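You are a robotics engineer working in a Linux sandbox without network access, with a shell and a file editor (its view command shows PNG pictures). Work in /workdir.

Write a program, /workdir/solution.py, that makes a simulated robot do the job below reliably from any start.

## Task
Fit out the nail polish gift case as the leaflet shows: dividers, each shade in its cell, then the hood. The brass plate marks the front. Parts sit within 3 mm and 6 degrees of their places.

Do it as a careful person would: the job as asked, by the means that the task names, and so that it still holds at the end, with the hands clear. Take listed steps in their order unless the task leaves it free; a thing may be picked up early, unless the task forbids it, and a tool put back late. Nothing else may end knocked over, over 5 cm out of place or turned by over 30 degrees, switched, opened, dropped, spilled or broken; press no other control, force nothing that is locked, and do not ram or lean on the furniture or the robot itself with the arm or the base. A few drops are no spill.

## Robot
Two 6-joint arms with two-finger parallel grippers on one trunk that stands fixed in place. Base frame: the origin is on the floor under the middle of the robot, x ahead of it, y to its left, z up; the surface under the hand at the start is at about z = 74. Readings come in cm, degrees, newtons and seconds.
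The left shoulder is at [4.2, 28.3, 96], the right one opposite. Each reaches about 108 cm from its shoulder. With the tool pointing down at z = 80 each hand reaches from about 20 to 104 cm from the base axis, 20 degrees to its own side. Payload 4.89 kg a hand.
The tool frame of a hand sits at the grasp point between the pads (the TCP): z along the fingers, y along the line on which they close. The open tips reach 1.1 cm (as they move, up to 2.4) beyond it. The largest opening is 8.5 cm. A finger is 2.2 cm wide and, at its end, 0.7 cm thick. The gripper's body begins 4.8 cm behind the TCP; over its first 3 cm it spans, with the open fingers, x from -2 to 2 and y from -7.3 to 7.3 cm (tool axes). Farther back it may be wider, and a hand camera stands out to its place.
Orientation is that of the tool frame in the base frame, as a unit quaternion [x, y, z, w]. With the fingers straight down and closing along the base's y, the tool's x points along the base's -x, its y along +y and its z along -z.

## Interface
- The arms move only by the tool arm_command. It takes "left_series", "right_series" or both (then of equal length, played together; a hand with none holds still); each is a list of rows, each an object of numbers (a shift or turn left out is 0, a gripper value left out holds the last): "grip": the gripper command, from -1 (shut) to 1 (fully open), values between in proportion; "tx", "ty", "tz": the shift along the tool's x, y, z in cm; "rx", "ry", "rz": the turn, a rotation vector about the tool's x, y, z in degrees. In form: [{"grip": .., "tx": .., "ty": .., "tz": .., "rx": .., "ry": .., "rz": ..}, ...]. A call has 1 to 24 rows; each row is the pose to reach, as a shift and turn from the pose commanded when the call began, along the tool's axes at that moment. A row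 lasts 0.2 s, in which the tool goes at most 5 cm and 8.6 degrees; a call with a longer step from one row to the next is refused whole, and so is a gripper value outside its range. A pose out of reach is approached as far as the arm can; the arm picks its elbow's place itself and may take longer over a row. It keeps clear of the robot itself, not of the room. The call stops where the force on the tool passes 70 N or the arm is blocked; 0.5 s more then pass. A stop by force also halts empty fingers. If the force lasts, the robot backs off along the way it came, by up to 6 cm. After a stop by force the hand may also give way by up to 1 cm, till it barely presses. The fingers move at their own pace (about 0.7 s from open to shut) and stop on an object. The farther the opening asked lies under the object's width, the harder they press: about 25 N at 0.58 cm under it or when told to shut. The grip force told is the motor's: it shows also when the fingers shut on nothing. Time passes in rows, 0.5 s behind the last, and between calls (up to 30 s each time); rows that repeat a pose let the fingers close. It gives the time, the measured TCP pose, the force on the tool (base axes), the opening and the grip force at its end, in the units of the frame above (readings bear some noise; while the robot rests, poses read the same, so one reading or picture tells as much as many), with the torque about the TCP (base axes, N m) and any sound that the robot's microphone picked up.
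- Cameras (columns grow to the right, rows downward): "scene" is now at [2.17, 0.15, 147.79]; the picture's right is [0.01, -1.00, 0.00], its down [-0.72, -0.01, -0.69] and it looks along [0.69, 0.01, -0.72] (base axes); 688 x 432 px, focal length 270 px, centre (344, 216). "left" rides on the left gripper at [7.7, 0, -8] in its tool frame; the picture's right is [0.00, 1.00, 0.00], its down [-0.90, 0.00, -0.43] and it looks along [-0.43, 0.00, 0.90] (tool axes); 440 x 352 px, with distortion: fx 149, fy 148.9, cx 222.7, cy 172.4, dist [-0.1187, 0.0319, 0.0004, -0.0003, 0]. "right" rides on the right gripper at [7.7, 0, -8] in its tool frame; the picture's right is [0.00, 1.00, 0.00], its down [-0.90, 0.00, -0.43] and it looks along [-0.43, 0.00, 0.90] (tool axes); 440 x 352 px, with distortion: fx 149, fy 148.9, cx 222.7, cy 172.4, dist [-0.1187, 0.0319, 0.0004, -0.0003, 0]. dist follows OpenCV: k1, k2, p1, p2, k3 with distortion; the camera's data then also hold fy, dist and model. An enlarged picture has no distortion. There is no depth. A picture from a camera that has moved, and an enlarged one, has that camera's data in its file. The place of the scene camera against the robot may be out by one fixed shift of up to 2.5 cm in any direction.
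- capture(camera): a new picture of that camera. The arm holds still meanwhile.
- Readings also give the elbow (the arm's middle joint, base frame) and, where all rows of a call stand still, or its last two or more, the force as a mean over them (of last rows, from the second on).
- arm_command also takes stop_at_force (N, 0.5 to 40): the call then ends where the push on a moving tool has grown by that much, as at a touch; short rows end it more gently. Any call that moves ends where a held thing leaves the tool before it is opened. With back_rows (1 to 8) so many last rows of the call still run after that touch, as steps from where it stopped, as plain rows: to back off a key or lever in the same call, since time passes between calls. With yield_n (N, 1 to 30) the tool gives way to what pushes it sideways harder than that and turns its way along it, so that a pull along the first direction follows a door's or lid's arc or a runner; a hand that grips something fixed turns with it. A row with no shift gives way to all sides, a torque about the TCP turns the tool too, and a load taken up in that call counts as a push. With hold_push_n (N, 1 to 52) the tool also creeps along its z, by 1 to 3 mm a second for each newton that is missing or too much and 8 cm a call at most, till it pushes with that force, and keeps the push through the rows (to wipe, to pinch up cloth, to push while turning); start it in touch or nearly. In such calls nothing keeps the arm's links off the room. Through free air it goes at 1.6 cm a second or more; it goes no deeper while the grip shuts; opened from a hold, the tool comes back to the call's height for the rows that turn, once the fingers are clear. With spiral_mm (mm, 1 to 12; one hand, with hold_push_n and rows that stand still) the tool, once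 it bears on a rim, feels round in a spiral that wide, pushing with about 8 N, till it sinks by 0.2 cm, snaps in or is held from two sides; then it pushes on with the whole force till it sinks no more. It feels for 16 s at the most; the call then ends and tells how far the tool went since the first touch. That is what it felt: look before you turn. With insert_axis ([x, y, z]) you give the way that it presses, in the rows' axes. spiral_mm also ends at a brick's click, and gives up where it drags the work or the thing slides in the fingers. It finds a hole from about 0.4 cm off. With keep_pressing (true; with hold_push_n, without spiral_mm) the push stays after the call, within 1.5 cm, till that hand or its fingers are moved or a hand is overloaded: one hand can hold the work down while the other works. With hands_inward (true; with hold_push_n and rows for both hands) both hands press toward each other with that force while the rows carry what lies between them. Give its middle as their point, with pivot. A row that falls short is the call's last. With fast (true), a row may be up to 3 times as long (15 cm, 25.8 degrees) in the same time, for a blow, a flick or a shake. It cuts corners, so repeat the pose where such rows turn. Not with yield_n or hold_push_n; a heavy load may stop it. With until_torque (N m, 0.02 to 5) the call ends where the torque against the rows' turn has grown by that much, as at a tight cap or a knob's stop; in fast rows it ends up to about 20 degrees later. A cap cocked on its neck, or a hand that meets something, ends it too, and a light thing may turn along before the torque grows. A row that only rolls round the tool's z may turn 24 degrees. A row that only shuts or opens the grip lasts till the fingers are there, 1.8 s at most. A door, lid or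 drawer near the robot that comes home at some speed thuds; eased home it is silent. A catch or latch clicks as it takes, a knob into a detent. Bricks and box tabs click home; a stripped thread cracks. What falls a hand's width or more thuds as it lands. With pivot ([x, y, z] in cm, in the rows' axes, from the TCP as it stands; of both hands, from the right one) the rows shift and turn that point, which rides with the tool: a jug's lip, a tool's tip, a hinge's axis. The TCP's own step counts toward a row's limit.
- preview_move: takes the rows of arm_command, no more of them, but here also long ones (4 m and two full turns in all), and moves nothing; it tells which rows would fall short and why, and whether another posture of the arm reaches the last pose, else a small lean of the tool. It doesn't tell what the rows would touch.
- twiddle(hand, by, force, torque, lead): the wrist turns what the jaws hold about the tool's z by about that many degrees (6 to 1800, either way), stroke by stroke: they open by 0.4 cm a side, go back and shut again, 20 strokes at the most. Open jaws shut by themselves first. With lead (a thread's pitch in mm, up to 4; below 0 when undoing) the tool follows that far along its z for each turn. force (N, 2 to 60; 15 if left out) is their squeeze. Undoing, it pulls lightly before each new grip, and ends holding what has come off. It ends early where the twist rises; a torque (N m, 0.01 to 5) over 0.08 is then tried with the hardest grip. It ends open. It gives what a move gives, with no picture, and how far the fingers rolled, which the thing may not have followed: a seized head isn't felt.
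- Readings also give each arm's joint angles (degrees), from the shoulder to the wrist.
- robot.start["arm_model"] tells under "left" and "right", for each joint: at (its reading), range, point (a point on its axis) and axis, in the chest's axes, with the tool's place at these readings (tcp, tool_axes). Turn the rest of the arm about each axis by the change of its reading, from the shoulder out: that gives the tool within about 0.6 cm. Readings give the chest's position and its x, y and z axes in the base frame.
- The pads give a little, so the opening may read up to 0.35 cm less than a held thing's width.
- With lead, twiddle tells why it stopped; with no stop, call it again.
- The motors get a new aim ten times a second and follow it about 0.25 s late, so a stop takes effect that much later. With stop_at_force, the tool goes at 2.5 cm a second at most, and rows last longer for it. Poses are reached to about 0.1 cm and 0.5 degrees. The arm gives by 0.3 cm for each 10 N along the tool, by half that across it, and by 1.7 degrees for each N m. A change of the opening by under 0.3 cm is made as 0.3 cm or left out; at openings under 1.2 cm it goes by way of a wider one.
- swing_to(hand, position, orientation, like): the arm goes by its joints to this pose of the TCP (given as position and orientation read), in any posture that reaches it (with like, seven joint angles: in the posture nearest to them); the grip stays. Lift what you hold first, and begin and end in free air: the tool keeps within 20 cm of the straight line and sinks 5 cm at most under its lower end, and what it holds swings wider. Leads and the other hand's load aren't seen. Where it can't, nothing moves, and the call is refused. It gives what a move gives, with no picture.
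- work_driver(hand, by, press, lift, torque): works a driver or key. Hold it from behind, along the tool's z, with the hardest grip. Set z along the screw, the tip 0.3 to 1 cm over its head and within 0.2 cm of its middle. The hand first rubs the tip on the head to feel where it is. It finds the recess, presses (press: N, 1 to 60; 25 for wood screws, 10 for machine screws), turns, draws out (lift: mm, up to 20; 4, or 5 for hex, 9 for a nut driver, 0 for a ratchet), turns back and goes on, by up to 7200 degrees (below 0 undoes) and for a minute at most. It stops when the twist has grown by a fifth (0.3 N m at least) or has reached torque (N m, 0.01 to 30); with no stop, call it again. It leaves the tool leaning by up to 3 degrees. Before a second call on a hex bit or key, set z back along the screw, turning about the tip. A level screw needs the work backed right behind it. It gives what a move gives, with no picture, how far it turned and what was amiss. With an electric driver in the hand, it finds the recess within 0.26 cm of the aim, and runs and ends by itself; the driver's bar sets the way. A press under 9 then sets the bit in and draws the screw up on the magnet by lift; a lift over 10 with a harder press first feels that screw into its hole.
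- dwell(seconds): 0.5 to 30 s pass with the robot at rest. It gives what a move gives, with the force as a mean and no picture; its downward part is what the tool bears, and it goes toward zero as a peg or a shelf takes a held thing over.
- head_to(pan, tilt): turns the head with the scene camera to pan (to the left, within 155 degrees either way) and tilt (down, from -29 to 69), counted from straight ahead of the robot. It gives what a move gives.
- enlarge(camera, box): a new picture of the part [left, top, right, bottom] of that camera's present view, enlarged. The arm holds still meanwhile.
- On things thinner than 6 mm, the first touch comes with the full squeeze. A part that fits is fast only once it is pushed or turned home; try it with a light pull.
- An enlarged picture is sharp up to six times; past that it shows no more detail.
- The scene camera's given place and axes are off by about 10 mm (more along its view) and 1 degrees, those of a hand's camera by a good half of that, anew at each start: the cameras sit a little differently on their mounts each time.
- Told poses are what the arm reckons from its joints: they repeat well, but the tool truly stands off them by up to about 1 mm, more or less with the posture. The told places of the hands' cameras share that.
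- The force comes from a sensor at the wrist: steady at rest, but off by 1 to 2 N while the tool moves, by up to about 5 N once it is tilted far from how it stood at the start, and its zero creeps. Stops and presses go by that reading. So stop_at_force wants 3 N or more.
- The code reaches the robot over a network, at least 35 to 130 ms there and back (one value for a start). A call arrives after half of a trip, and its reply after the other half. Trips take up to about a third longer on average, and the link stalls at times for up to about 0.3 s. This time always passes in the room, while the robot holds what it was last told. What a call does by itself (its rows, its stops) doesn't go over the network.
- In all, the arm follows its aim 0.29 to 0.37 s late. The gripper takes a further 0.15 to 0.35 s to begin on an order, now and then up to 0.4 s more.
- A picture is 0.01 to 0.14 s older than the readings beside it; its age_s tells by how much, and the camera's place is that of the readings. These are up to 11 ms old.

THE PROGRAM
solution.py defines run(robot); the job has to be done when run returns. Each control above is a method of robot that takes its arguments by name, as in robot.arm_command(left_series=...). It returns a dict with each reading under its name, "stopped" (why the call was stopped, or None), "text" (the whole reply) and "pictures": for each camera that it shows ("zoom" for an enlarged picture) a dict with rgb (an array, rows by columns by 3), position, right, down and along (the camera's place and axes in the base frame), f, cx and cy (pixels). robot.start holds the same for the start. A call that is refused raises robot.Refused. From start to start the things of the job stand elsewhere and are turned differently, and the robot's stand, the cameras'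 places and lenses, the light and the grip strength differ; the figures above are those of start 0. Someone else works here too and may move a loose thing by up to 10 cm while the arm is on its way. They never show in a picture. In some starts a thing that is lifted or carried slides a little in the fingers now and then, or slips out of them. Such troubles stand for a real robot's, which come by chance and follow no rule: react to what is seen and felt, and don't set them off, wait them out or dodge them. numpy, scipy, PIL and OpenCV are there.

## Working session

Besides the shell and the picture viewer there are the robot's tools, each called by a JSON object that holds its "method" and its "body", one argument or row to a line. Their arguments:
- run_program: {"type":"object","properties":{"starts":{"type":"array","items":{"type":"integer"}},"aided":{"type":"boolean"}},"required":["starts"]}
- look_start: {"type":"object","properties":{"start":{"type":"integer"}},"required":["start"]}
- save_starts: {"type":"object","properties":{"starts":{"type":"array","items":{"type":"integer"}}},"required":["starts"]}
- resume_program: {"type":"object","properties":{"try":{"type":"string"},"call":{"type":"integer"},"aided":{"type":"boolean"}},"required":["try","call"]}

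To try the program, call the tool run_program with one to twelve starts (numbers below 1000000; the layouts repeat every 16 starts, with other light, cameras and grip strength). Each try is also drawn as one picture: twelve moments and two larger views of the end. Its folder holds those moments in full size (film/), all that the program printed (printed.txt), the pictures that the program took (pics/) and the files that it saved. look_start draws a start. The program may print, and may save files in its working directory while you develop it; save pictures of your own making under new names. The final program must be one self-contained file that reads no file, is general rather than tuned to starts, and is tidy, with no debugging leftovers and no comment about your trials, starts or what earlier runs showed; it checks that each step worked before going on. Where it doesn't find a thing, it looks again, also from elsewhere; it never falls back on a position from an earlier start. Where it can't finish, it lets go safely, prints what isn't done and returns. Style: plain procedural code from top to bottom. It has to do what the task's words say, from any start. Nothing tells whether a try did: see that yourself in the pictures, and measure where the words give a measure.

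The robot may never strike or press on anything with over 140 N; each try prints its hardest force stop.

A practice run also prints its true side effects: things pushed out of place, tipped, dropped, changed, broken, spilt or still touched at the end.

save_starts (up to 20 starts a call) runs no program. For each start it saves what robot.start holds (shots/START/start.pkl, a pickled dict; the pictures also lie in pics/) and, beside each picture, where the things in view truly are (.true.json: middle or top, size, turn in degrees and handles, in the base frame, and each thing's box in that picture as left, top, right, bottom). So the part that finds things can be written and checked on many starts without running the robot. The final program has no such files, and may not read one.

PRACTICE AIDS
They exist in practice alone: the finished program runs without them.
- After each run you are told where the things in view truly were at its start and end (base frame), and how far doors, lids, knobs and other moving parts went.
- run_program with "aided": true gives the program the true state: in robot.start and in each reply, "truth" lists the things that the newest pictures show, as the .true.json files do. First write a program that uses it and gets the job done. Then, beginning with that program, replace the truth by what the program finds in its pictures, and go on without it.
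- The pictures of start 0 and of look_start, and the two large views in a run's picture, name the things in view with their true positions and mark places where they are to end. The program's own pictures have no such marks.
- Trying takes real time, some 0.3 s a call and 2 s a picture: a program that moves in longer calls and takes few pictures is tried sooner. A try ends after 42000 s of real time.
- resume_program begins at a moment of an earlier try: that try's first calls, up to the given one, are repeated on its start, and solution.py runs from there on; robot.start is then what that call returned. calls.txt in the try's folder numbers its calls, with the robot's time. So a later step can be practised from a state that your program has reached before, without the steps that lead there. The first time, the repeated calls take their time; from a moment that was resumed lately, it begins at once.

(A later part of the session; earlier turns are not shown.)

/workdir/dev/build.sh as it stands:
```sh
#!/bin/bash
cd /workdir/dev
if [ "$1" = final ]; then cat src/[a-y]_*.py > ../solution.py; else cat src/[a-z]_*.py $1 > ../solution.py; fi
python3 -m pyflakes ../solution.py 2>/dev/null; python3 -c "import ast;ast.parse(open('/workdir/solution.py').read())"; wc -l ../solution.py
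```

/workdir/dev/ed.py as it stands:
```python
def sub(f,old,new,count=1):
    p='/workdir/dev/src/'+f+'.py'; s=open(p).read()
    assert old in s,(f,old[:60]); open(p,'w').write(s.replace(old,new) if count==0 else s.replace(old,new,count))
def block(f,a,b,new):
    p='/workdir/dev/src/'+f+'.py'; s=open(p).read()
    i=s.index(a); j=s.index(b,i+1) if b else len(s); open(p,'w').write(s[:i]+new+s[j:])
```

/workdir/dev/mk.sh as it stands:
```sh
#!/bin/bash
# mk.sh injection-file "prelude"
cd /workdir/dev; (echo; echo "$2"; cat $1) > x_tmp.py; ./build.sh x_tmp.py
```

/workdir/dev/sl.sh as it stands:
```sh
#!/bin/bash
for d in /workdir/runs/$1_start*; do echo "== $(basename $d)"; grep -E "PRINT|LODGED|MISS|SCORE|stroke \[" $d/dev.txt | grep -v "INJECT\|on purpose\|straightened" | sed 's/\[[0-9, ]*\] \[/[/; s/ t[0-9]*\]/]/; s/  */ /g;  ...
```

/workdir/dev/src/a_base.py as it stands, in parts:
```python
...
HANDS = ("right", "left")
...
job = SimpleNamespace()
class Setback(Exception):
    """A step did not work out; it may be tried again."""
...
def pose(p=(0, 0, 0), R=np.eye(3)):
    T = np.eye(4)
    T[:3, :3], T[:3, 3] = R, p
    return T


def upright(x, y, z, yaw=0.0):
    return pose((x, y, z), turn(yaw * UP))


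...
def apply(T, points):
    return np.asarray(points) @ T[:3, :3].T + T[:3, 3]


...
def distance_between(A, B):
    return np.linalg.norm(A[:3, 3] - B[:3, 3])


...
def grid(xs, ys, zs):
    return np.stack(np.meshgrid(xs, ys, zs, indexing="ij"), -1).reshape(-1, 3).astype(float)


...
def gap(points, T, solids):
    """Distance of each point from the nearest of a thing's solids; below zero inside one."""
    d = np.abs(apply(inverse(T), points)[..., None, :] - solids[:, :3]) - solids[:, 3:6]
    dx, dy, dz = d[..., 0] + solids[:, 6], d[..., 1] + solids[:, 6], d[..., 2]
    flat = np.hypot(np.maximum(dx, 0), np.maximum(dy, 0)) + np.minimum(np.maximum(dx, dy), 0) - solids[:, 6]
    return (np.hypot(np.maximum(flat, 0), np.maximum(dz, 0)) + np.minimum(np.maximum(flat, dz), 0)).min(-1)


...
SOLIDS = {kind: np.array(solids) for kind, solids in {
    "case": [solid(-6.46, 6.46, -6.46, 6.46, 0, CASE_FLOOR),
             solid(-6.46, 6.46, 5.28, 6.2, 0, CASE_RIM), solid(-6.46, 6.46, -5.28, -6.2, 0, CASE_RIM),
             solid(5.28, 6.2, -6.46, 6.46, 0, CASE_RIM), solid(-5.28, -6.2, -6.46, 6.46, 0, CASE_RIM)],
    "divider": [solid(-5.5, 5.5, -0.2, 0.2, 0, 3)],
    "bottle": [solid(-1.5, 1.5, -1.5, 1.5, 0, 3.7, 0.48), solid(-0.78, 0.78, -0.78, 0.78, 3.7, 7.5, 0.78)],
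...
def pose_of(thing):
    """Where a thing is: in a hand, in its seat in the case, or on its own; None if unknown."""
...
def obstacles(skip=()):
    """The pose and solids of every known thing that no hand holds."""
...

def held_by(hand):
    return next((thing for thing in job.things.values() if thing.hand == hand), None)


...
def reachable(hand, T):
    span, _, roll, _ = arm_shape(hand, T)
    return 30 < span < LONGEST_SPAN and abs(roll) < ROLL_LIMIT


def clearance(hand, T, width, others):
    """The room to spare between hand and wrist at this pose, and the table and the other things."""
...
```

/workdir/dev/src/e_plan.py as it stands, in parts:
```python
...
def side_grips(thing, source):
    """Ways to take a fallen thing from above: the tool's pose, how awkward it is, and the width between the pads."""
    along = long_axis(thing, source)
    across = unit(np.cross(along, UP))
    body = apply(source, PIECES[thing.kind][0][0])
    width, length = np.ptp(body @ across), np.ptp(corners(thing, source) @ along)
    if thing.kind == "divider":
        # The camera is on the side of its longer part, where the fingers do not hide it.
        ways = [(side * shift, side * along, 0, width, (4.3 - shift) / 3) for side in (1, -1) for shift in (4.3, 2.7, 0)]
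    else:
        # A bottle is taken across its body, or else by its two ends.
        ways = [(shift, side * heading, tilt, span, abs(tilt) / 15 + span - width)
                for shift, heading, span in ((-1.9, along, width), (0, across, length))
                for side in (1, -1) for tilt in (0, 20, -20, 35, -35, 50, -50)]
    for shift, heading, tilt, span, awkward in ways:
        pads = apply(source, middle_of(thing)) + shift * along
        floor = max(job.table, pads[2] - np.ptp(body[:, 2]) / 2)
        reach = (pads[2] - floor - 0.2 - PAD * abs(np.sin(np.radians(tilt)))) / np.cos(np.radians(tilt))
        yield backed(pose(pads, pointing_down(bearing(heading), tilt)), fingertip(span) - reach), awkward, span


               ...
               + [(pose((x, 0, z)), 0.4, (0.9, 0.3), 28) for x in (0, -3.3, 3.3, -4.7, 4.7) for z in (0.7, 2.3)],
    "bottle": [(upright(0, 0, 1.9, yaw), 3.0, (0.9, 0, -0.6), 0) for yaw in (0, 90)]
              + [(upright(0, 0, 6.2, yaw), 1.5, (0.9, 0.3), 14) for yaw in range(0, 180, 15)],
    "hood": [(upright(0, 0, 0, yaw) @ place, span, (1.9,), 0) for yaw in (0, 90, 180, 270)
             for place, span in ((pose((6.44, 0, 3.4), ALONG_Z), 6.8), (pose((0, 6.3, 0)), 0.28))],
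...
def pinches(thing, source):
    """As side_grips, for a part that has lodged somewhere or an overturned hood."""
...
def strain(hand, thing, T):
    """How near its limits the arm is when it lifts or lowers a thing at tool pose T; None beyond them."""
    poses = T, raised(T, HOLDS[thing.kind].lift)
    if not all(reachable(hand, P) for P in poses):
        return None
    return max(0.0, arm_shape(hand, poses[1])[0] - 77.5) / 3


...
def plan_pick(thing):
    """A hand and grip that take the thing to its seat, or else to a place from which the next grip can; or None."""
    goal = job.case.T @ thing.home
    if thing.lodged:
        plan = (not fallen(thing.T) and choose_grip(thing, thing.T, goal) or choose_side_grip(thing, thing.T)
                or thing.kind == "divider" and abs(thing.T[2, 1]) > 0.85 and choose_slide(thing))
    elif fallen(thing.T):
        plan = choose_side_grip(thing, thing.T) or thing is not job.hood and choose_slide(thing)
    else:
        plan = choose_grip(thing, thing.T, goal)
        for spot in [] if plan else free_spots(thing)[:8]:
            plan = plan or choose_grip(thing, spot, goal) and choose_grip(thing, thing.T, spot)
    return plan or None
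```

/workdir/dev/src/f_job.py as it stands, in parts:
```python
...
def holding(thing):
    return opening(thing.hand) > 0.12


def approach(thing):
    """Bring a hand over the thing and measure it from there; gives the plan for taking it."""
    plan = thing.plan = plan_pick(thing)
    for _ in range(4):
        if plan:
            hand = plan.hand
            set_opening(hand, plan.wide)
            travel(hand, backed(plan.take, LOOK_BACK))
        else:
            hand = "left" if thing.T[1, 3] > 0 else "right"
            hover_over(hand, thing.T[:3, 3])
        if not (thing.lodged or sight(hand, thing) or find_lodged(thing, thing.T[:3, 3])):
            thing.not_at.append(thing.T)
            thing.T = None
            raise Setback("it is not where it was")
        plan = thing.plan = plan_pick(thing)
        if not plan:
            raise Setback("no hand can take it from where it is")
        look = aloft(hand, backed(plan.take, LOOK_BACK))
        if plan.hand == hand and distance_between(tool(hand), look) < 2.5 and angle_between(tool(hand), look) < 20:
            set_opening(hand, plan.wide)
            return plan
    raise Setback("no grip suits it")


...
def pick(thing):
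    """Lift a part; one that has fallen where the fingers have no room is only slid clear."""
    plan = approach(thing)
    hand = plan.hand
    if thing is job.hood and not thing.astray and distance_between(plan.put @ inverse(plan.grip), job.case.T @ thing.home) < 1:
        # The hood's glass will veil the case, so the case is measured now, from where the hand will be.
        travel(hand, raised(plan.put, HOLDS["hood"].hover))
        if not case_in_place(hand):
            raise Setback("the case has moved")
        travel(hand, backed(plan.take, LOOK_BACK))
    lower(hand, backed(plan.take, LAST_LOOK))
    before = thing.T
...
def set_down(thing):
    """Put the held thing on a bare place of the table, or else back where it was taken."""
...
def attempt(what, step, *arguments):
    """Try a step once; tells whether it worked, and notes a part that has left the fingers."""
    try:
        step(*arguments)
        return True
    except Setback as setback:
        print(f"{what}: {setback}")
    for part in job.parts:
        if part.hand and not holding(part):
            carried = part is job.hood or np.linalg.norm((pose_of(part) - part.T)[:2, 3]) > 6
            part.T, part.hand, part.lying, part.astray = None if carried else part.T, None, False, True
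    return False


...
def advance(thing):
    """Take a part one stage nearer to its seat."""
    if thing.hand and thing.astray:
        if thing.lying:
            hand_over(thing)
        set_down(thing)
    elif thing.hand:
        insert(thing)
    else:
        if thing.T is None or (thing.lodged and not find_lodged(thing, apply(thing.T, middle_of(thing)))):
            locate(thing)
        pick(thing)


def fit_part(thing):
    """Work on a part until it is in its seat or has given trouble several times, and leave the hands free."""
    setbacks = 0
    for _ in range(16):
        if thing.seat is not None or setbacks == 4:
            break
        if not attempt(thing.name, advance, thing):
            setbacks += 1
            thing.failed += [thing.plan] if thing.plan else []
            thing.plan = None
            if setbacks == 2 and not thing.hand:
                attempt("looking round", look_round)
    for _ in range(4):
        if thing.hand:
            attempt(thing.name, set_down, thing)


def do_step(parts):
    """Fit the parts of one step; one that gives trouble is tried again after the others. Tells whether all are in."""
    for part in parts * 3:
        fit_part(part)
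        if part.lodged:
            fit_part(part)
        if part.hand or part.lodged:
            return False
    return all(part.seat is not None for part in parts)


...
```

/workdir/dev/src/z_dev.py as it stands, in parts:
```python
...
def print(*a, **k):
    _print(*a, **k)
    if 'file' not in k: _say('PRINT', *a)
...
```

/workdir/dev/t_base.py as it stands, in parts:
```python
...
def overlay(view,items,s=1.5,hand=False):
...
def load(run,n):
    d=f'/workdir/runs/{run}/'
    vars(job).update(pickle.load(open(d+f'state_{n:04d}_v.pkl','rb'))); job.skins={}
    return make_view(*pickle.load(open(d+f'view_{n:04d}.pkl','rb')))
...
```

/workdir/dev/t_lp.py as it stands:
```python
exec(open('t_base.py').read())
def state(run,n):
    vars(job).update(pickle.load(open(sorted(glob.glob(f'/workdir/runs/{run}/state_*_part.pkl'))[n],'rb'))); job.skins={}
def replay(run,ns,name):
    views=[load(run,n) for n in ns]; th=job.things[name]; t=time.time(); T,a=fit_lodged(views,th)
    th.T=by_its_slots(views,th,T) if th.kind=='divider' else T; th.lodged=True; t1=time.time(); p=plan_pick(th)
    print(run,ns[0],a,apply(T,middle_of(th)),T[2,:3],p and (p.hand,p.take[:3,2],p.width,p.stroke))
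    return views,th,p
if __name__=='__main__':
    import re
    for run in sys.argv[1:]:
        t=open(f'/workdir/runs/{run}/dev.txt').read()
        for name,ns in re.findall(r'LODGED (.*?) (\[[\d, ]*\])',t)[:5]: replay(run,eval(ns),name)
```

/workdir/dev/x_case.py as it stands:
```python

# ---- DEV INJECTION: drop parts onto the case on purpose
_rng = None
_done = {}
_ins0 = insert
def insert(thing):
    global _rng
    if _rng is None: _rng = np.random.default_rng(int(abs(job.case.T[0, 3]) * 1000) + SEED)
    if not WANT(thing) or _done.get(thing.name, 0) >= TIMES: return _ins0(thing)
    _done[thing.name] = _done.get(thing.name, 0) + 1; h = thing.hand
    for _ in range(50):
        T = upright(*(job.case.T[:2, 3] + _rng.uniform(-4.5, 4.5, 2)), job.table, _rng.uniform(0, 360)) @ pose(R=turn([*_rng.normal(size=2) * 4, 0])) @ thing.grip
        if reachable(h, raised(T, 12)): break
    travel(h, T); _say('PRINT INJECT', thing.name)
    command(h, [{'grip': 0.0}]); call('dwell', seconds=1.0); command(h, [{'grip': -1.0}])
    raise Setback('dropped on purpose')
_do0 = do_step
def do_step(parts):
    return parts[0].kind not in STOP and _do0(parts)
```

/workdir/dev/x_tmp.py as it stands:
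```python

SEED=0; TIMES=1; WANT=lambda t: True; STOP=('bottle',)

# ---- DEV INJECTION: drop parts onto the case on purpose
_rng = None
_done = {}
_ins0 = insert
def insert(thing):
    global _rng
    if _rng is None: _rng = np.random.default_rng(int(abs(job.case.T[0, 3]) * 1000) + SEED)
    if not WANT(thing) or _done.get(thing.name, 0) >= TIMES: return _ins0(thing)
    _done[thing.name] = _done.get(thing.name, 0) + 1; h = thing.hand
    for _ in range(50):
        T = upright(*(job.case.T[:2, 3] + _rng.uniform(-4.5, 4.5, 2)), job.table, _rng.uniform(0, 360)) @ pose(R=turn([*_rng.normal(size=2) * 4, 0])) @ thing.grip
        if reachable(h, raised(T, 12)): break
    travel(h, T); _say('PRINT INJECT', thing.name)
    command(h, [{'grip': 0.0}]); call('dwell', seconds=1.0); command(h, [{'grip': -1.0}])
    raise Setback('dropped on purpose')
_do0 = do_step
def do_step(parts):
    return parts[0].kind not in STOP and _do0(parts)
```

```bash
cd /workdir/dev; cat > e.py <<'E'
from ed import *
sub('e_plan','''    return plan or None
''','''    return plan or None


def in_the_way(thing):
    """A standing part that has to be set aside before a hand can take the thing; None if that would not help."""
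    loose = [part for part in job.parts if part is not thing and part.seat is None and part.T is not None and not part.astray]
    near = [(part, part.T) for part in sorted(loose, key=lambda part: distance_between(part.T, thing.T))[:5]]
    culprit = None
    for part, _ in near:
        part.T = None
        if plan_pick(thing):
            culprit = part
            break
    for part, T in near:
        part.T = T
    return culprit if culprit and plan_pick(culprit) else None
''')
sub('f_job','''gives the plan for taking it."""''','''gives the plan for taking it, or None."""''')
sub('f_job','''            raise Setback("no hand can take it from where it is")
        look =''','''            return None
        look =''')
sub('f_job','''    """Lift a part; one that has fallen where the fingers have no room is only slid clear."""
    plan = approach(thing)
''','''    """Lift a part; where the fingers have no room, it is only slid clear or a neighbour is lifted in its stead."""
    plan = approach(thing)
    if not plan:
        neighbour = in_the_way(thing)
        if not neighbour:
            raise Setback("no hand can take it from where it is")
        job.blocked.append(neighbour.T)
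        pick(neighbour)
        return
''')
sub('f_job','''    if thing.hand and thing.astray:
        if thing.lying:''','''    held = next(filter(None, map(held_by, HANDS)), thing)
    if held is not thing:
        set_down(held)
    elif thing.hand and thing.astray:
        if thing.lying:''')
sub('f_job','''            if setbacks == 2 and not thing.hand:
                attempt("looking round", look_round)
    for _ in range(4):
        if thing.hand:
            attempt(thing.name, set_down, thing)
''','''            if setbacks == 2 and not loads():
                attempt("looking round", look_round)
    for _ in range(4):
        for part in loads():
            attempt(part.name, set_down, part)
''')
sub('f_job','''    held = next(filter(None, map(held_by, HANDS)), thing)
    if held is not thing:
        set_down(held)
''','''    if loads() and not thing.hand:
        set_down(loads()[0])
''')
sub('f_job','''        if part.hand or part.lodged:''','''        if loads() or part.lodged:''')
sub('f_job','''    for part in job.parts:
        if part.hand and not holding(part):''','''    for part in loads():
        if not holding(part):''')
sub('a_base','''def held_by(hand):
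    return next((thing for thing in job.things.values() if thing.hand == hand), None)
''','''def loads():
    return [thing for thing in job.things.values() if thing.hand]


def held_by(hand):
    return next((thing for thing in loads() if thing.hand == hand), None)
''')
E
python3 e.py; cat > t.py <<'E'
exec(open('t_lp.py').read().split("if __name__")[0])
state('036_start66',3); th=job.things['back pink divider']; th.failed=[]
t=time.time(); p=in_the_way(th); print(p and p.name,time.time()-t)
p.T=None; p=plan_pick(th); print(p.hand,p.take,p.stroke)
E
OMP_NUM_THREADS=1 python3 t.py
```

```text
None 0.48177576065063477Traceback (most recent call last):
  File "/workdir/dev/t.py", line 4, in <module>
    p.T=None; p=plan_pick(th); print(p.hand,p.take,p.stroke)
    ^^^
AttributeError: 'NoneType' object has no attribute 'T' and no __dict__ for setting new attributes
```

```bash
cd /workdir/dev; cat > t.py <<'E'
exec(open('t_lp.py').read().split("if __name__")[0])
state('036_start66',3); th=job.things['back pink divider']; th.failed=[]
oth=obstacles(skip=[th]); names=[t.name for t in job.things.values() if t is not th and pose_of(t) is not None]
cloud = apply(th.T, np.vstack([box[:3] + box[3:6] * grid(*[np.linspace(-1, 1, int(2 * half) + 2) for half in box[3:6]]) for box in SOLIDS['divider']]))
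for L in (0,2,4,6,8):
    s=np.array([L,0.02*L,0]); print(L,[(n,round(gap(cloud+s,T,S).min(),2)) for n,(T,S) in zip(names,oth) if gap(cloud+s,T,S).min()<2])
    for take,aw,w in side_grips(th,pose(s)@th.T):
        if take[0,3]>83+L+4: print('   ',[reachable(h,take) for h in HANDS],[strain(h,th,take) for h in HANDS],[(n,round(clearance('right',take,4.4,[o]),2)) for n,o in zip(names,oth) if clearance('right',take,4.4,[o])<0.01])
E
OMP_NUM_THREADS=1 python3 t.py
```

```text
0 [('case', np.float64(0.88)), ('rack', np.float64(0.7)), ('front pink divider', np.float64(1.45)), ('left cream divider', np.float64(1.49)), ('right cream divider', np.float64(1.75))]
    [np.True_, np.False_] [np.float64(0.028243340848627934), None] [('rack', np.float64(-0.4)), ('left cream divider', np.float64(-0.31)), ('pink polish', np.float64(-0.02))]
2 [('case', np.float64(1.1)), ('rack', np.float64(0.74)), ('front pink divider', np.float64(1.46)), ('left cream divider', np.float64(1.5)), ('right cream divider', np.float64(1.75))]
    [np.True_, np.False_] [np.float64(0.6541412138151704), None] [('rack', np.float64(-0.4)), ('pink polish', np.float64(-0.54))]
4 [('case', np.float64(1.32)), ('rack', np.float64(0.78)), ('left cream divider', np.float64(1.49)), ('right cream divider', np.float64(1.76))]
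    [np.False_, np.False_] [None, None] [('pink polish', np.float64(-0.71))]
6 [('case', np.float64(1.64)), ('rack', np.float64(0.81)), ('left cream divider', np.float64(1.5)), ('right cream divider', np.float64(1.78))]
    [np.False_, np.False_] [None, None] [('pink polish', np.float64(-0.34))]
8 [('leaflet', np.float64(1.62)), ('rack', np.float64(0.85)), ('left cream divider', np.float64(1.51))]
    [np.False_, np.False_] [None, None] []
```

```bash
cd /workdir/dev; cat > e.py <<'E'
from ed import *
sub('e_plan','''        ways = [(side * shift, side * along, 0, width, (4.3 - shift) / 3) for side in (1, -1) for shift in (4.3, 2.7, 0)]
''','''        ways = [(side * shift, side * along, tilt, width, (4.3 - shift) / 3 - tilt / 4)
                for side in (1, -1) for shift in (4.3, 2.7, 0) for tilt in (0, -20)]
''')
E
python3 e.py; cat > t.py <<'E'
exec(open('t_lp.py').read().split("if __name__")[0])
state('036_start66',3); th=job.things['back pink divider']; th.failed=[]
t=time.time(); print(plan_pick(th)); p=in_the_way(th); print(p and p.name,time.time()-t)
p.T=None; p=plan_pick(th); print(p.hand,p.take,p.stroke)
E
OMP_NUM_THREADS=1 python3 t.py; grep -n "BEGIN" ../runs/036_start66/dev.txt | head -5;  grep -n "BEGIN front" ../runs/036_start73/dev.txt | head -5
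```

```text
None
pink polish 0.7065525054931641
right [[-0.72  0.7   0.   83.23]
 [ 0.7   0.72  0.   -8.69]
 [ 0.    0.   -1.   76.86]
 [ 0.    0.    0.    1.  ]] [6.   0.09 0.  ]
96:[48 t84] BEGIN back pink divider None
117:[57 t107] BEGIN back pink divider right
121:[61 t116] BEGIN back pink divider None
162:[75 t145] BEGIN back pink divider None
170:[77 t151] BEGIN back pink divider None
172:[114 t223] BEGIN front pink divider None
193:[125 t246] BEGIN front pink divider right
196:[129 t254] BEGIN front pink divider None
204:[145 t294] BEGIN front pink divider right
207:[150 t312] BEGIN front pink divider right
```

```bash
cd /workdir/dev; head -20 x_on.py; cat > x_resume.py <<'E'

# ---- DEV: carry on from a saved state
def prepare(robot):
    vars(job).update(pickle.load(open(STATE, 'rb'))); job.skins = {}; job.robot = robot
    job.reading = dict(job.reading); job.reading.update(robot.start)
    for t in job.things.values(): t.failed = []; t.lodged = getattr(t, 'lodged', False)
    job.rack.paint = 'beech'
def get_bearings(): pass
_do1 = do_step
def do_step(parts):
    return parts[0].kind not in STOP and _do1(parts)
E
./mk.sh x_resume.py "STATE='/workdir/runs/036_start66/state_0075_part.pkl'; STOP=('bottle',)"
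```

```text
# ---- DEV INJECTION: drop the hood on purpose, from a resumed state
_pick0 = pick
_DROPS = list(DROPS)
def pick(thing):
    was = thing.astray
    _pick0(thing)
    if thing is not job.hood or not thing.hand or thing.astray or not _DROPS: return
    x, y, z, az, tilt = _DROPS.pop(0); h = thing.hand
    _say('PRINT INJECT', x, y, z, az, tilt)
    opts = [pose((x, y, job.table + z), turn((az + d) * UP) @ turn([0, tilt, 0]) @ turn(q * UP)) @ pose((0, 0, -3.4)) @ thing.grip for q in (0, 90, 180, 270) for d in (0, 30, -30)]
    opts = [T for T in opts if reachable(h, T) and reachable(h, aloft(h, T))]; opts = [T for T in opts if clearance(h, T, 2.2, obstacles()) > 0 and abs(T[2, 1]) < 0.7] or opts
    T = min(opts, key=lambda T: abs(unwound_yaw(h, T) - unwound_yaw(h, tool(h))))
    travel(h, T)
    try: lower(h, T)
    except Setback: pass
    command(h, [{'grip': 0.3}]); call('dwell', seconds=1.5); move(h, backed(tool(h), 3), raised(backed(tool(h), 3), 6)); command(h, [{'grip': -1.0}])
    raise Setback('dropped on purpose')
def _run(robot):
    d = pickle.load(open(STATE, 'rb')); rd = d.pop('reading'); vars(job).update(d)
2175 ../solution.py
```

{"method": "resume_program", "body": {
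  "try": "036_start66",
  "call": 75,
  "aided": true
}}

```text
start 66: the program ran to its end; ended at 451 s after 153 calls; force stops 0; side effects: none; picture: runs/037_start66/film.png
truly, at the start (base frame, cm): gift case middle [75.7, -0.2, 75.6], turned 98.0 degrees; pink divider middle [75.5, -17.0, 76.1], turned -90.0 degrees; pink divider middle [79.5, -17.0, 76.1], turned -90.0 degrees; cream divider middle [83.5, -17.0, 76.1], turned -90.0 degrees; cream divider middle [87.5, -17.0, 76.1], turned -90.0 degrees; red polish bottle middle [74.8, 14.2, 77.7], turned 18.0 degrees; orange polish bottle middle [85.9, 19.1, 77.7], turned -4.0 degrees; yellow polish bottle middle [68.5, -21.3, 77.7], turned -100.0 degrees; pink polish bottle middle [90.3, -1.5, 77.7], turned 100.0 degrees; white polish bottle middle [89.9, 9.3, 77.7], turned -70.0 degrees; green polish bottle middle [61.9, 16.1, 77.7], turned -7.0 degrees; purple polish bottle middle [67.5, 32.3, 77.7], turned 11.0 degrees; blue polish bottle middle [76.7, 32.0, 77.7], turned -177.0 degrees; teal polish bottle middle [94.5, 25.2, 77.7], turned 84.0 degrees; clear hood middle [79.4, -33.7, 78.4], turned 156.0 degrees
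truly, at the end (base frame, cm): gift case middle [75.6, -0.1, 75.6], turned 98.0 degrees; pink divider middle [73.8, -0.4, 76.1], turned -83.0 degrees; pink divider middle [77.4, 0.1, 76.1], turned -82.0 degrees; cream divider middle [75.3, 1.7, 76.1], turned -172.0 degrees; cream divider middle [75.8, -1.9, 76.1], turned 8.0 degrees; red polish bottle middle [74.8, 14.2, 77.7], turned 18.0 degrees; orange polish bottle middle [85.9, 19.1, 77.7], turned -4.0 degrees; yellow polish bottle middle [68.5, -21.3, 77.7], turned -100.0 degrees; pink polish bottle middle [59.2, -5.1, 77.7], turned 89.0 degrees; white polish bottle middle [89.9, 9.3, 77.7], turned -70.0 degrees; green polish bottle middle [61.9, 16.1, 77.7], turned -7.0 degrees; purple polish bottle middle [67.5, 32.3, 77.7], turned 11.0 degrees; blue polish bottle middle [76.7, 32.0, 77.7], turned -177.0 degrees; teal polish bottle middle [94.5, 25.2, 77.7], turned 84.0 degrees; clear hood middle [79.4, -33.7, 78.4], turned 156.0 degrees
Not done: yellow polish, orange polish, red polish, green polish, white polish, pink polish, teal polish, blue polish, purple polish, hood
```

```bash
cd /workdir/dev; ./mk.sh x_case.py "SEED=0; TIMES=1; WANT=lambda t: t.kind=='bottle'; STOP=('hood',)"
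```

```text
2183 ../solution.py
```

{"method": "run_program", "body": {
  "starts": [74,75],
  "aided": true
}}

```text
start 74: the program ran to its end; ended at 1921 s after 885 calls; force stops 0; side effects: none; picture: runs/038_start74/film.png
truly, at the start (base frame, cm): gift case middle [74.7, -5.7, 75.6], turned 84.0 degrees; pink divider middle [80.5, -22.0, 76.1], turned -90.0 degrees; pink divider middle [84.5, -22.0, 76.1], turned -90.0 degrees; cream divider middle [88.5, -22.0, 76.1], turned -90.0 degrees; cream divider middle [92.5, -22.0, 76.1], turned -90.0 degrees; red polish bottle middle [88.4, -4.2, 77.7], turned 24.0 degrees; orange polish bottle middle [80.0, 17.8, 77.7], turned -46.0 degrees; yellow polish bottle middle [88.4, 12.4, 77.7], turned -61.0 degrees; pink polish bottle middle [106.3, 14.6, 77.7], turned 46.0 degrees; white polish bottle middle [77.8, 8.7, 77.7], turned 120.0 degrees; green polish bottle middle [94.3, -9.7, 77.7], turned 62.0 degrees; purple polish bottle middle [70.2, 15.6, 77.7], turned -87.0 degrees; blue polish bottle middle [94.2, 6.5, 77.7], turned -28.0 degrees; teal polish bottle middle [62.7, 19.6, 77.7], turned 162.0 degrees; clear hood middle [83.2, -50.5, 78.4], turned 171.0 degrees
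truly, at the end (base frame, cm): gift case middle [74.8, -5.3, 75.6], turned 86.0 degrees; pink divider middle [76.6, -5.5, 76.1], turned -94.0 degrees; pink divider middle [73.0, -5.2, 76.1], turned -94.0 degrees; cream divider middle [74.9, -3.5, 76.1], turned -4.0 degrees; cream divider middle [74.7, -7.2, 76.1], turned -4.0 degrees; red polish bottle middle [70.9, -8.7, 78.3], turned 86.0 degrees; orange polish bottle middle [71.1, -5.3, 78.4], turned -4.0 degrees; yellow polish bottle middle [71.3, -1.3, 78.4], turned -4.0 degrees; pink polish bottle middle [74.4, -9.0, 78.3], turned -93.0 degrees; white polish bottle middle [75.0, -5.5, 78.4], turned -4.0 degrees; green polish bottle middle [75.2, -1.6, 78.4], turned 176.0 degrees; purple polish bottle middle [74.4, -3.3, 80.6], turned -122.0 degrees; blue polish bottle middle [78.4, -5.6, 78.3], turned -94.0 degrees; teal polish bottle middle [78.6, -1.9, 78.3], turned 176.0 degrees; clear hood middle [83.2, -50.5, 78.4], turned 171.0 degrees
yellow polish: dropped on purpose
orange polish: dropped on purpose
red polish: dropped on purpose
green polish: dropped on purpose
white polish: dropped on purpose
pink polish: dropped on purpose
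teal polish: dropped on purpose
teal polish: no hand can take it from where it is
blue polish: dropped on purpose
blue polish: it has moved
purple polish: dropped on purpose
purple polish: no hand can take it from where it is
purple polish: no hand can take it from where it is
purple polish: no hand can take it from where it is
purple polish: no hand can take it from where it is
purple polish: no hand can take it from where it is
purple polish: no hand can take it from where it is
purple polish: no hand can take it from where it is
Not done: purple polish, hood

start 75: the program ran to its end; ended at 2037 s after 946 calls; force stops 0; side effects: none; picture: runs/038_start75/film.png
truly, at the start (base frame, cm): gift case middle [77.3, -2.1, 75.6], turned -91.0 degrees; pink divider middle [70.5, -22.0, 76.1], turned -90.0 degrees; pink divider middle [74.5, -22.0, 76.1], turned -90.0 degrees; cream divider middle [78.5, -22.0, 76.1], turned -90.0 degrees; cream divider middle [82.5, -22.0, 76.1], turned -90.0 degrees; red polish bottle middle [83.5, 19.1, 77.7], turned 105.0 degrees; orange polish bottle middle [82.5, 29.8, 77.7], turned -10.0 degrees; yellow polish bottle middle [84.3, 8.0, 77.7], turned -109.0 degrees; pink polish bottle middle [68.1, 21.6, 77.7], turned -152.0 degrees; white polish bottle middle [54.2, -1.7, 77.7], turned -50.0 degrees; green polish bottle middle [60.6, -2.5, 77.7], turned -22.0 degrees; purple polish bottle middle [66.4, 11.9, 77.7], turned -102.0 degrees; blue polish bottle middle [91.9, 23.4, 77.7], turned -35.0 degrees; teal polish bottle middle [89.2, -10.0, 77.7], turned 5.0 degrees; clear hood middle [78.0, -43.3, 78.4], turned 18.0 degrees
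truly, at the end (base frame, cm): gift case middle [77.2, -2.1, 75.6], turned -91.0 degrees; pink divider middle [79.0, -2.1, 76.1], turned -91.0 degrees; pink divider middle [75.5, -2.1, 76.1], turned -91.0 degrees; cream divider middle [77.2, -3.9, 76.1], turned -1.0 degrees; cream divider middle [77.3, -0.3, 76.1], turned -1.0 degrees; red polish bottle middle [80.9, 1.4, 78.3], turned -180.0 degrees; orange polish bottle middle [80.8, -2.1, 78.3], turned -91.0 degrees; yellow polish bottle middle [80.7, -5.7, 78.3], turned -1.0 degrees; pink polish bottle middle [77.3, 1.5, 78.3], turned -1.0 degrees; white polish bottle middle [77.3, -2.2, 78.3], turned -180.0 degrees; green polish bottle middle [77.3, -5.6, 78.3], turned -91.0 degrees; purple polish bottle middle [73.7, 1.6, 78.3], turned 89.0 degrees; blue polish bottle middle [73.5, -2.1, 78.3], turned 89.0 degrees; teal polish bottle middle [73.5, -5.8, 78.3], turned 89.0 degrees; clear hood middle [78.0, -43.3, 78.4], turned 18.0 degrees
yellow polish: the left hand was stopped: stopped in row 14 (left hand): the held thing left the tool; the commanded pose is now the measured one
orange polish: the left hand was stopped: stopped in row 7 (left hand): the held thing left the tool; the commanded pose is now the measured one
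orange polish: dropped on purpose
red polish: dropped on purpose
green polish: dropped on purpose
white polish: dropped on purpose
pink polish: dropped on purpose
teal polish: dropped on purpose
blue polish: dropped on purpose
blue polish: it has moved
blue polish: it has moved
purple polish: dropped on purpose
purple polish: the left hand was stopped: stopped in row 6 (left hand): the held thing left the tool; the commanded pose is now the measured one
Not done: hood
```

```bash
cd /workdir/dev; ./sl.sh 038 24 | cut -c1-120; cp -r src src_038
```

```text
== 038_start74
[171] LODGED yellow polish [ 0.85 -0.16 0.72 0.51] [71.95 -9.17 73.32] err 18.59 tilt 52 90
[247] LODGED orange polish [10.2 15.85 9.78 10.49] [70.29 -7.06 78.27] err 0.26 tilt 104 103
[317] LODGED red polish [19.59 11.76 18.8 17.19] [68.76 -8.74 78.75] err 0.2 tilt 66 63
[402] LODGED green polish [22. 13.47 19.65 22.21] [74.56 -4.12 78.96] err 0.68 tilt 85 62
[488] LODGED white polish [-0.65 8.88 5.68 10.55] [ 76.46 -16.63 75.31] err 0.64 tilt 90 90
[488] slide white polish [-3.7 -0.07 0. ]
[491] slide white polish [-7.7 -0.06 0. ]
[569] LODGED pink polish [7.68 8.08 0. 0. ] [91.03 11.36 75.35] err 0.31 tilt 90 90
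[644] LODGED teal polish [7.65 7.08 3.96 7.03] [73.91 -3.1 77.9 ] err 4.13 tilt 163 21
[645] PRINT teal polish: no hand can take it from where it is
[657] LODGED teal polish [4.05 9.12 7.12 8.17] [73.41 -4.1 81.66] err 0.26 tilt 24 21
[717] LODGED blue polish [18.62 15.5 18.82 14.27] [78.8 -4.5 80.4] err 0.1 tilt 41 40
[741] PRINT blue polish: it has moved
[816] LODGED purple polish [15.73 12.35 13.53 16.6 ] [74.21 -3.46 80.08] err 0.58 tilt 125 130
[817] PRINT purple polish: no hand can take it from where it is
[829] LODGED purple polish [19.57 13.86 13.41 12.71] [74.29 -3.46 80.33] err 0.33 tilt 127 130
[830] PRINT purple polish: no hand can take it from where it is
[839] LODGED purple polish [17.34 13.03 13.27 12.99] [74.2 -3.45 80.28] err 0.41 tilt 128 130
[840] PRINT purple polish: no hand can take it from where it is
[849] LODGED purple polish [21.04 17.03 14.21 18.96] [74.26 -3.46 80.68] err 0.23 tilt 129 130
[850] PRINT purple polish: no hand can take it from where it is
[858] LODGED purple polish [16.19 12.69 15.93 18.93] [74.24 -3.63 80.19] err 0.55 tilt 125 130
[859] PRINT purple polish: no hand can take it from where it is
[871] LODGED purple polish [18.14 11.63 15.42 18.61] [74.24 -3.48 80.32] err 0.37 tilt 126 130
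== 038_start75
[158] PRINT yellow polish: the left hand was stopped: stopped in row 14 (left hand): the held thing left the tool; the c
[167] LODGED yellow polish [17.07 18.62 16.06 17.93] [80.3 -0.62 79.41] err 0.12 tilt 71 70
[225] PRINT orange polish: the left hand was stopped: stopped in row 7 (left hand): the held thing left the tool; the co
[279] LODGED orange polish [11.26 18.96 10.92 11.99] [82.99 4.46 77.5 ] err 0.35 tilt 160 156
[349] LODGED red polish [12.24 18.76 11.93 11.77] [78.51 -5.87 79.97] err 0.25 tilt 34 31
[426] LODGED green polish [16.23 9.41 17.79 11.33] [88.73 -1.75 75.2 ] err 0.36 tilt 90 90
[497] LODGED white polish [-0.09 4.6 9.01 11.73] [ 80.07 -15.91 75.35] err 0.35 tilt 80 90
[567] LODGED pink polish [-0.07 14.41 12.73 11.3 ] [ 85.83 -15.19 75.49] err 0.11 tilt 94 90
[653] LODGED teal polish [13.83 13.64 14.31 10.38] [67.75 -3.98 75.38] err 0.13 tilt 92 90
[656] slide teal polish [-1.01 -1.72 0. ]
[659] slide teal polish [-1.75 0.97 0. ]
[737] LODGED blue polish [10.55 7.24 11.47 2.18] [92.21 -3.17 75.21] err 0.44 tilt 95 90
[737] slide blue polish [-0.27 -7.7 0. ]
[740] slide blue polish [-0.04 -2.7 0. ]
[748] slide blue polish [-1.98 -0.29 0. ]
[753] slide blue polish [-1.98 -0.28 0. ]
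[762] slide blue polish [-1.98 -0.29 0. ]
[765] slide blue polish [-1.97 -0.36 0. ]
[774] slide blue polish [-1.98 -0.29 0. ]
[777] slide blue polish [-1.97 -0.37 0. ]
[779] PRINT blue polish: it has moved
[784] slide blue polish [-1.98 -0.31 0. ]
[787] slide blue polish [-1.97 -0.32 0. ]
[789] PRINT blue polish: it has moved
```

```bash
cd /workdir/dev; awk '/LODGED blue/,/HOME blue/' ../runs/038_start75/dev.txt | grep -E "plan|TRUE moved|sight|touch|PRINT|closed" | cut -c1-150 | head -48; cat > t.py <<'E'
exec(open('t_lp.py').read().split("if __name__")[0])
import re
run='038_start74'
t=open(f'/workdir/runs/{run}/dev.txt').read()
name,ns=[x for x in re.findall(r'LODGED (.*?) (\[[\d, ]*\])',t) if 'purple' in x[0]][1]
views,th,p=replay(run,eval(ns),name)
ims=[overlay(v,[(th,th.T)],1) for v in views]
d='/workdir/runs/038_start75/'
ims+=[cv2.imread(f) for f in sorted(glob.glob(d+'o_07[3-8]*bottle.jpg'))[::2][:4]]
cv2.imwrite('a.png',np.vstack([np.hstack([cv2.resize(i,(400,320)) for i in ims[:4]]),np.hstack([cv2.resize(i,(400,320)) for i in ims[4:]])]))
E
OMP_NUM_THREADS=1 python3 t.py
```

```text
[737 t1567]   plan blue polish right [91.59  2.51 77.28] yaw 178.02 tilt 20.00 cost 3.23 w 0 stroke [-0.27 -7.7   0.  ]
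[740 t1575]   sight right blue polish True [91.97  0.46 75.54] yaw -90.85 tilt 90.00
[740 t1575]   plan blue polish right [91.19  2.27 77.28] yaw 179.15 tilt 20.00 cost 0.41 w 0 stroke [-0.04 -2.7   0.  ]
[742 t1581]   sight right blue polish True [91.91  0.42 75.54] yaw -90.65 tilt 90.00
[745 t1589]   plan blue polish right [91.67 -5.33 76.01] yaw 179.35 tilt 20.00 cost 5.79 w 7.45 stroke None
[748 t1593]    TRUE moved blue polish bottle [92.2 -8.6 75.5] 99.0 90 from [91.9 -3.3 75.5]
[748 t1593]   sight right blue polish True [91.62 -4.78 75.55] yaw -81.60 tilt 90.00
[748 t1593]   plan blue polish right [92.02 -6.38 79.75] yaw -126.60 tilt 20.00 cost 5.45 w 0 stroke [-1.98 -0.29  0.  ]
[753 t1608]   sight right blue polish True [91.61 -4.78 75.55] yaw -81.88 tilt 90.00
[753 t1608]   plan blue polish right [92.   -6.38 79.75] yaw -126.88 tilt 20.00 cost 5.0 w 0 stroke [-1.98 -0.28  0.  ]
[755 t1612]   sight right blue polish True [91.64 -4.82 75.55] yaw -81.95 tilt 90.00
[756 t1618]   touch 0.88 [0.5, 1.4, 1.0] [91.93 -6.53 79.62] yaw -126.81 tilt 20.10
[758 t1622]   plan blue polish right [90.18 -8.82 75.72] yaw 8.05 tilt 0.00 cost 6.48 w 7.45 stroke None
[762 t1630]    TRUE moved blue polish bottle [92.6 -8.5 75.5] 99.0 90 from [92.2 -8.6 75.5]
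[762 t1630]   sight right blue polish True [92.07 -4.63 75.55] yaw -81.77 tilt 90.00
[762 t1630]   plan blue polish right [92.46 -6.24 79.75] yaw -126.77 tilt 20.00 cost 6.13 w 0 stroke [-1.98 -0.29  0.  ]
[765 t1638]   sight right blue polish True [92.01 -4.9  75.5 ] yaw -79.73 tilt 80.17
[765 t1638]   plan blue polish right [92.45 -6.46 80.25] yaw -124.66 tilt 20.00 cost 5.02 w 0 stroke [-1.97 -0.36  0.  ]
[767 t1642]   sight right blue polish True [92.03 -4.91 75.58] yaw -80.26 tilt 81.10
[768 t1648]   touch 0.4 [-0.3, 0.4, 1.8] [92.43 -6.52 79.65] yaw -124.83 tilt 20.04
[770 t1652]   plan blue polish right [90.68 -8.92 76.1 ] yaw 9.63 tilt 0.00 cost 6.62 w 7.45 stroke None
[774 t1660]   sight right blue polish True [92.04 -4.75 75.55] yaw -81.66 tilt 90.00
[774 t1660]   plan blue polish right [92.43 -6.36 79.75] yaw -126.66 tilt 20.00 cost 6.14 w 0 stroke [-1.98 -0.29  0.  ]
[777 t1669]   sight right blue polish True [91.94 -4.91 75.48] yaw -79.43 tilt 79.90
[777 t1669]   plan blue polish right [92.39 -6.47 80.24] yaw -124.36 tilt 20.00 cost 5.02 w 0 stroke [-1.97 -0.37  0.  ]
[779 t1673]   sight right blue polish True [91.48 -4.78 75.96] yaw -81.44 tilt 89.73
[779 t1673] PRINT blue polish: it has moved
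[784 t1680]   plan blue polish right [91.89 -6.38 80.6 ] yaw -126.17 tilt 20.00 cost 7.33 w 0 stroke [-1.98 -0.31  0.  ]
[787 t1688]   sight right blue polish True [91.94 -4.72 75.56] yaw -80.89 tilt 90.00
[787 t1688]   plan blue polish right [92.36 -6.32 79.77] yaw -125.89 tilt 20.00 cost 6.0 w 0 stroke [-1.97 -0.32  0.  ]
[789 t1693]   sight right blue polish True [91.47 -4.78 75.93] yaw -81.99 tilt 89.33
[789 t1693] PRINT blue polish: it has moved
[789 t1693]   plan blue polish right [91.92 -6.69 80.59] yaw 143.68 tilt 20.00 cost 6.26 w 0 stroke [-1.98 -0.3   0.  ]
[792 t1704]   sight right blue polish True [91.95 -4.81 75.51] yaw -80.38 tilt 80.29
[792 t1704]   plan blue polish right [92.43 -6.69 80.25] yaw 144.72 tilt 20.00 cost 5.6 w 0 stroke [-1.97 -0.34  0.  ]
[794 t1708]   sight right blue polish True [91.91 -4.8  75.56] yaw -80.67 tilt 90.00
[795 t1714]   touch 0.38 [0.8, 0.9, 1.0] [92.45 -6.6  79.62] yaw 144.52 tilt 19.96
[797 t1718]   plan blue polish right [90.55 -8.84 75.72] yaw 9.33 tilt 0.00 cost 6.6 w 7.45 stroke None
[801 t1725]    TRUE moved blue polish bottle [90.8 -8.9 75.5] 99.0 90 from [92.6 -8.5 75.5]
[801 t1725]   sight right blue polish True [90.33 -5.06 75.55] yaw -81.79 tilt 90.00
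[801 t1725]   plan blue polish right [90.87 -8.77 75.72] yaw 8.21 tilt 0.00 cost 5.58 w 7.45 stroke None
[803 t1730]   sight right blue polish True [90.4  -5.18 75.54] yaw -81.87 tilt 90.00
[805 t1737]   touch 0.31 [0.4, 0.4, 1.8] [90.91 -8.77 75.09] yaw 7.91 tilt 0.11
[807 t1740]   closed 7.52 26.1 [0.8, 0.0, 0.4]
[812 t1756]   touch 5.79 [0.0, 0.1, 1.7] [58.99 -4.96 75.82] yaw 8.02 tilt 0.11
[814 t1759]   plan blue polish right [58.73 -3.12 76.58] yaw -81.87 tilt 0.00 cost 0.75 w 3.0 stroke None
[817 t1764]    TRUE moved blue polish bottle [59.  -5.  75.5] 98.0 90 from [90.8 -8.9 75.5]
[817 t1764]   sight right blue polish True [58.55 -1.23 75.56] yaw -82.57 tilt 90.00
038_start74 823 [19.57 13.86 13.41 12.71] [74.29 -3.46 80.33] [ 0.8 -0.  -0.6] None
```

View /workdir/dev/a.png

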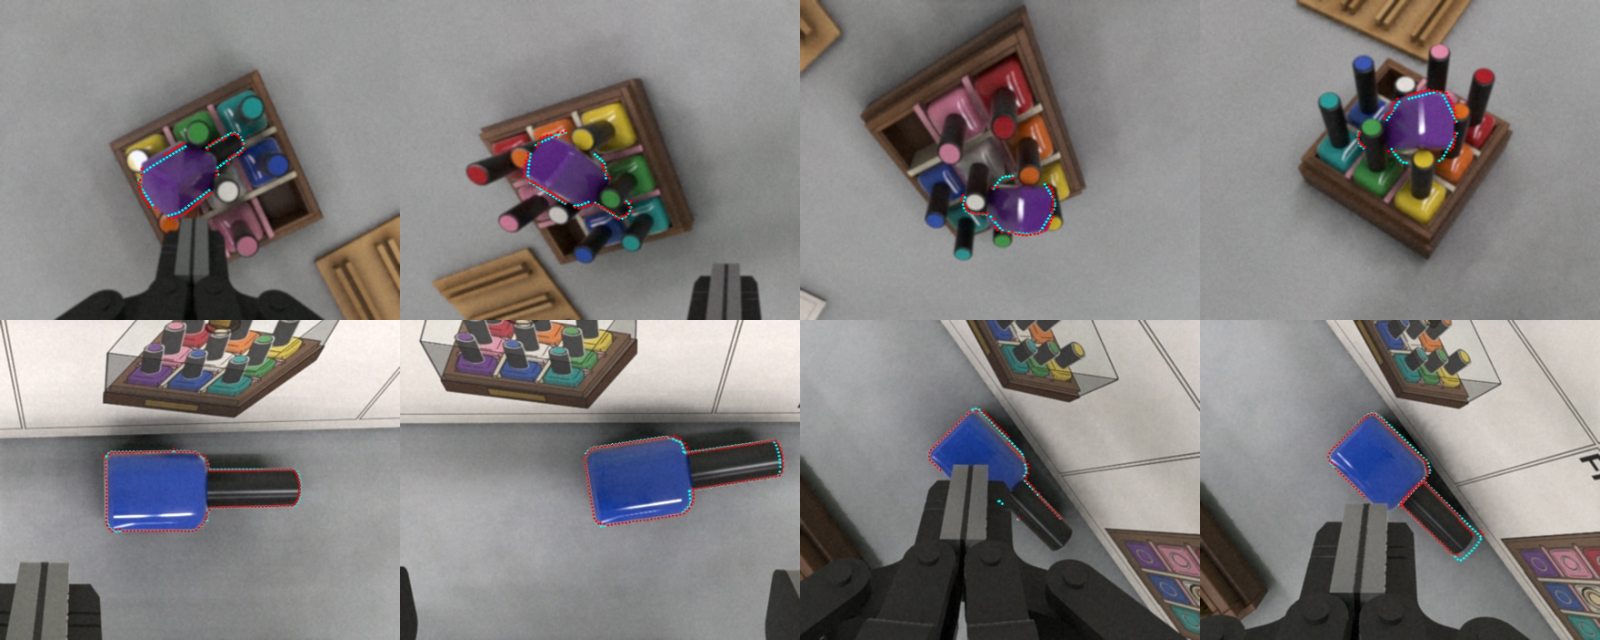

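```bash
cd /workdir/dev; cat > e.py <<'E'
from ed import *
sub('e_plan','''    "bottle": [(upright(0, 0, 1.9, yaw), 3.0, (0.9, 0, -0.6), 0) for yaw in (0, 90)]
''','''    "bottle": [(upright(0, 0, 1.9, yaw), 3.0, (0.9, 0, -0.6), 0) for yaw in (0, 90)]
              + [(upright(0, 0, 0.9, yaw), 3.0, (0.9, 0.2), 28) for yaw in (0, 90)]
''')
E
python3 e.py; cat > t.py <<'E'
exec(open('t_lp.py').read().split("if __name__")[0])
import re
run='038_start74'
t=open(f'/workdir/runs/{run}/dev.txt').read()
for name,ns in [x for x in re.findall(r'LODGED (.*?) (\[[\d, ]*\])',t) if 'purple' in x[0]][:4]:
    views,th,p=replay(run,eval(ns),name)
    oth=obstacles(skip=[th]); res=[]
    for take,aw,w in pinches(th,th.T):
        res.append((min(clearance('right',take,x,oth) for x in (w,w+1.4)),clearance('right',take,w+1.4,[(th.T,SOLIDS['bottle'])]),w,aw,reachable('right',take),reachable('left',take)))
    for r in sorted(res,key=lambda r:-r[0])[:6:2]: print('   ',np.array(r))
E
OMP_NUM_THREADS=1 python3 t.py
```

```text
038_start74 810 [15.73 12.35 13.53 16.6 ] [74.21 -3.46 80.08] [-0.82 -0.   -0.57] ('right', array([ 0.43, -0.23, -0.87]), 3.0, None)
    [0.03 0.24 3.   4.81 1.   1.  ]
    [-0.17  0.28  3.    4.36  1.    1.  ]
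    [-0.18  0.38  3.    3.92  1.    1.  ]
038_start74 823 [19.57 13.86 13.41 12.71] [74.29 -3.46 80.33] [ 0.8 -0.  -0.6] None
    [-0.13  0.24  3.    4.68  1.    1.  ]
    [-0.15  0.28  3.    4.19  1.    1.  ]
    [-0.23  0.55  3.    1.27  1.    1.  ]
038_start74 833 [17.34 13.03 13.27 12.99] [74.2  -3.45 80.28] [ 0.01 -0.79 -0.62] ('right', array([ 0.38, -0.24, -0.89]), 3.0, None)
    [0.01 0.24 3.   4.65 1.   1.  ]
    [-0.13  0.55  3.    1.29  1.    1.  ]
    [-0.2   0.38  3.    3.67  1.    1.  ]
038_start74 843 [21.04 17.03 14.21 18.96] [74.26 -3.46 80.68] [ 0.56 -0.53 -0.63] None
    [-0.01  0.24  3.    6.32  1.    1.  ]
    [-0.07  0.24  3.    4.38  1.    1.  ]
    [-0.07  0.27  3.    5.2   1.    1.  ]
```

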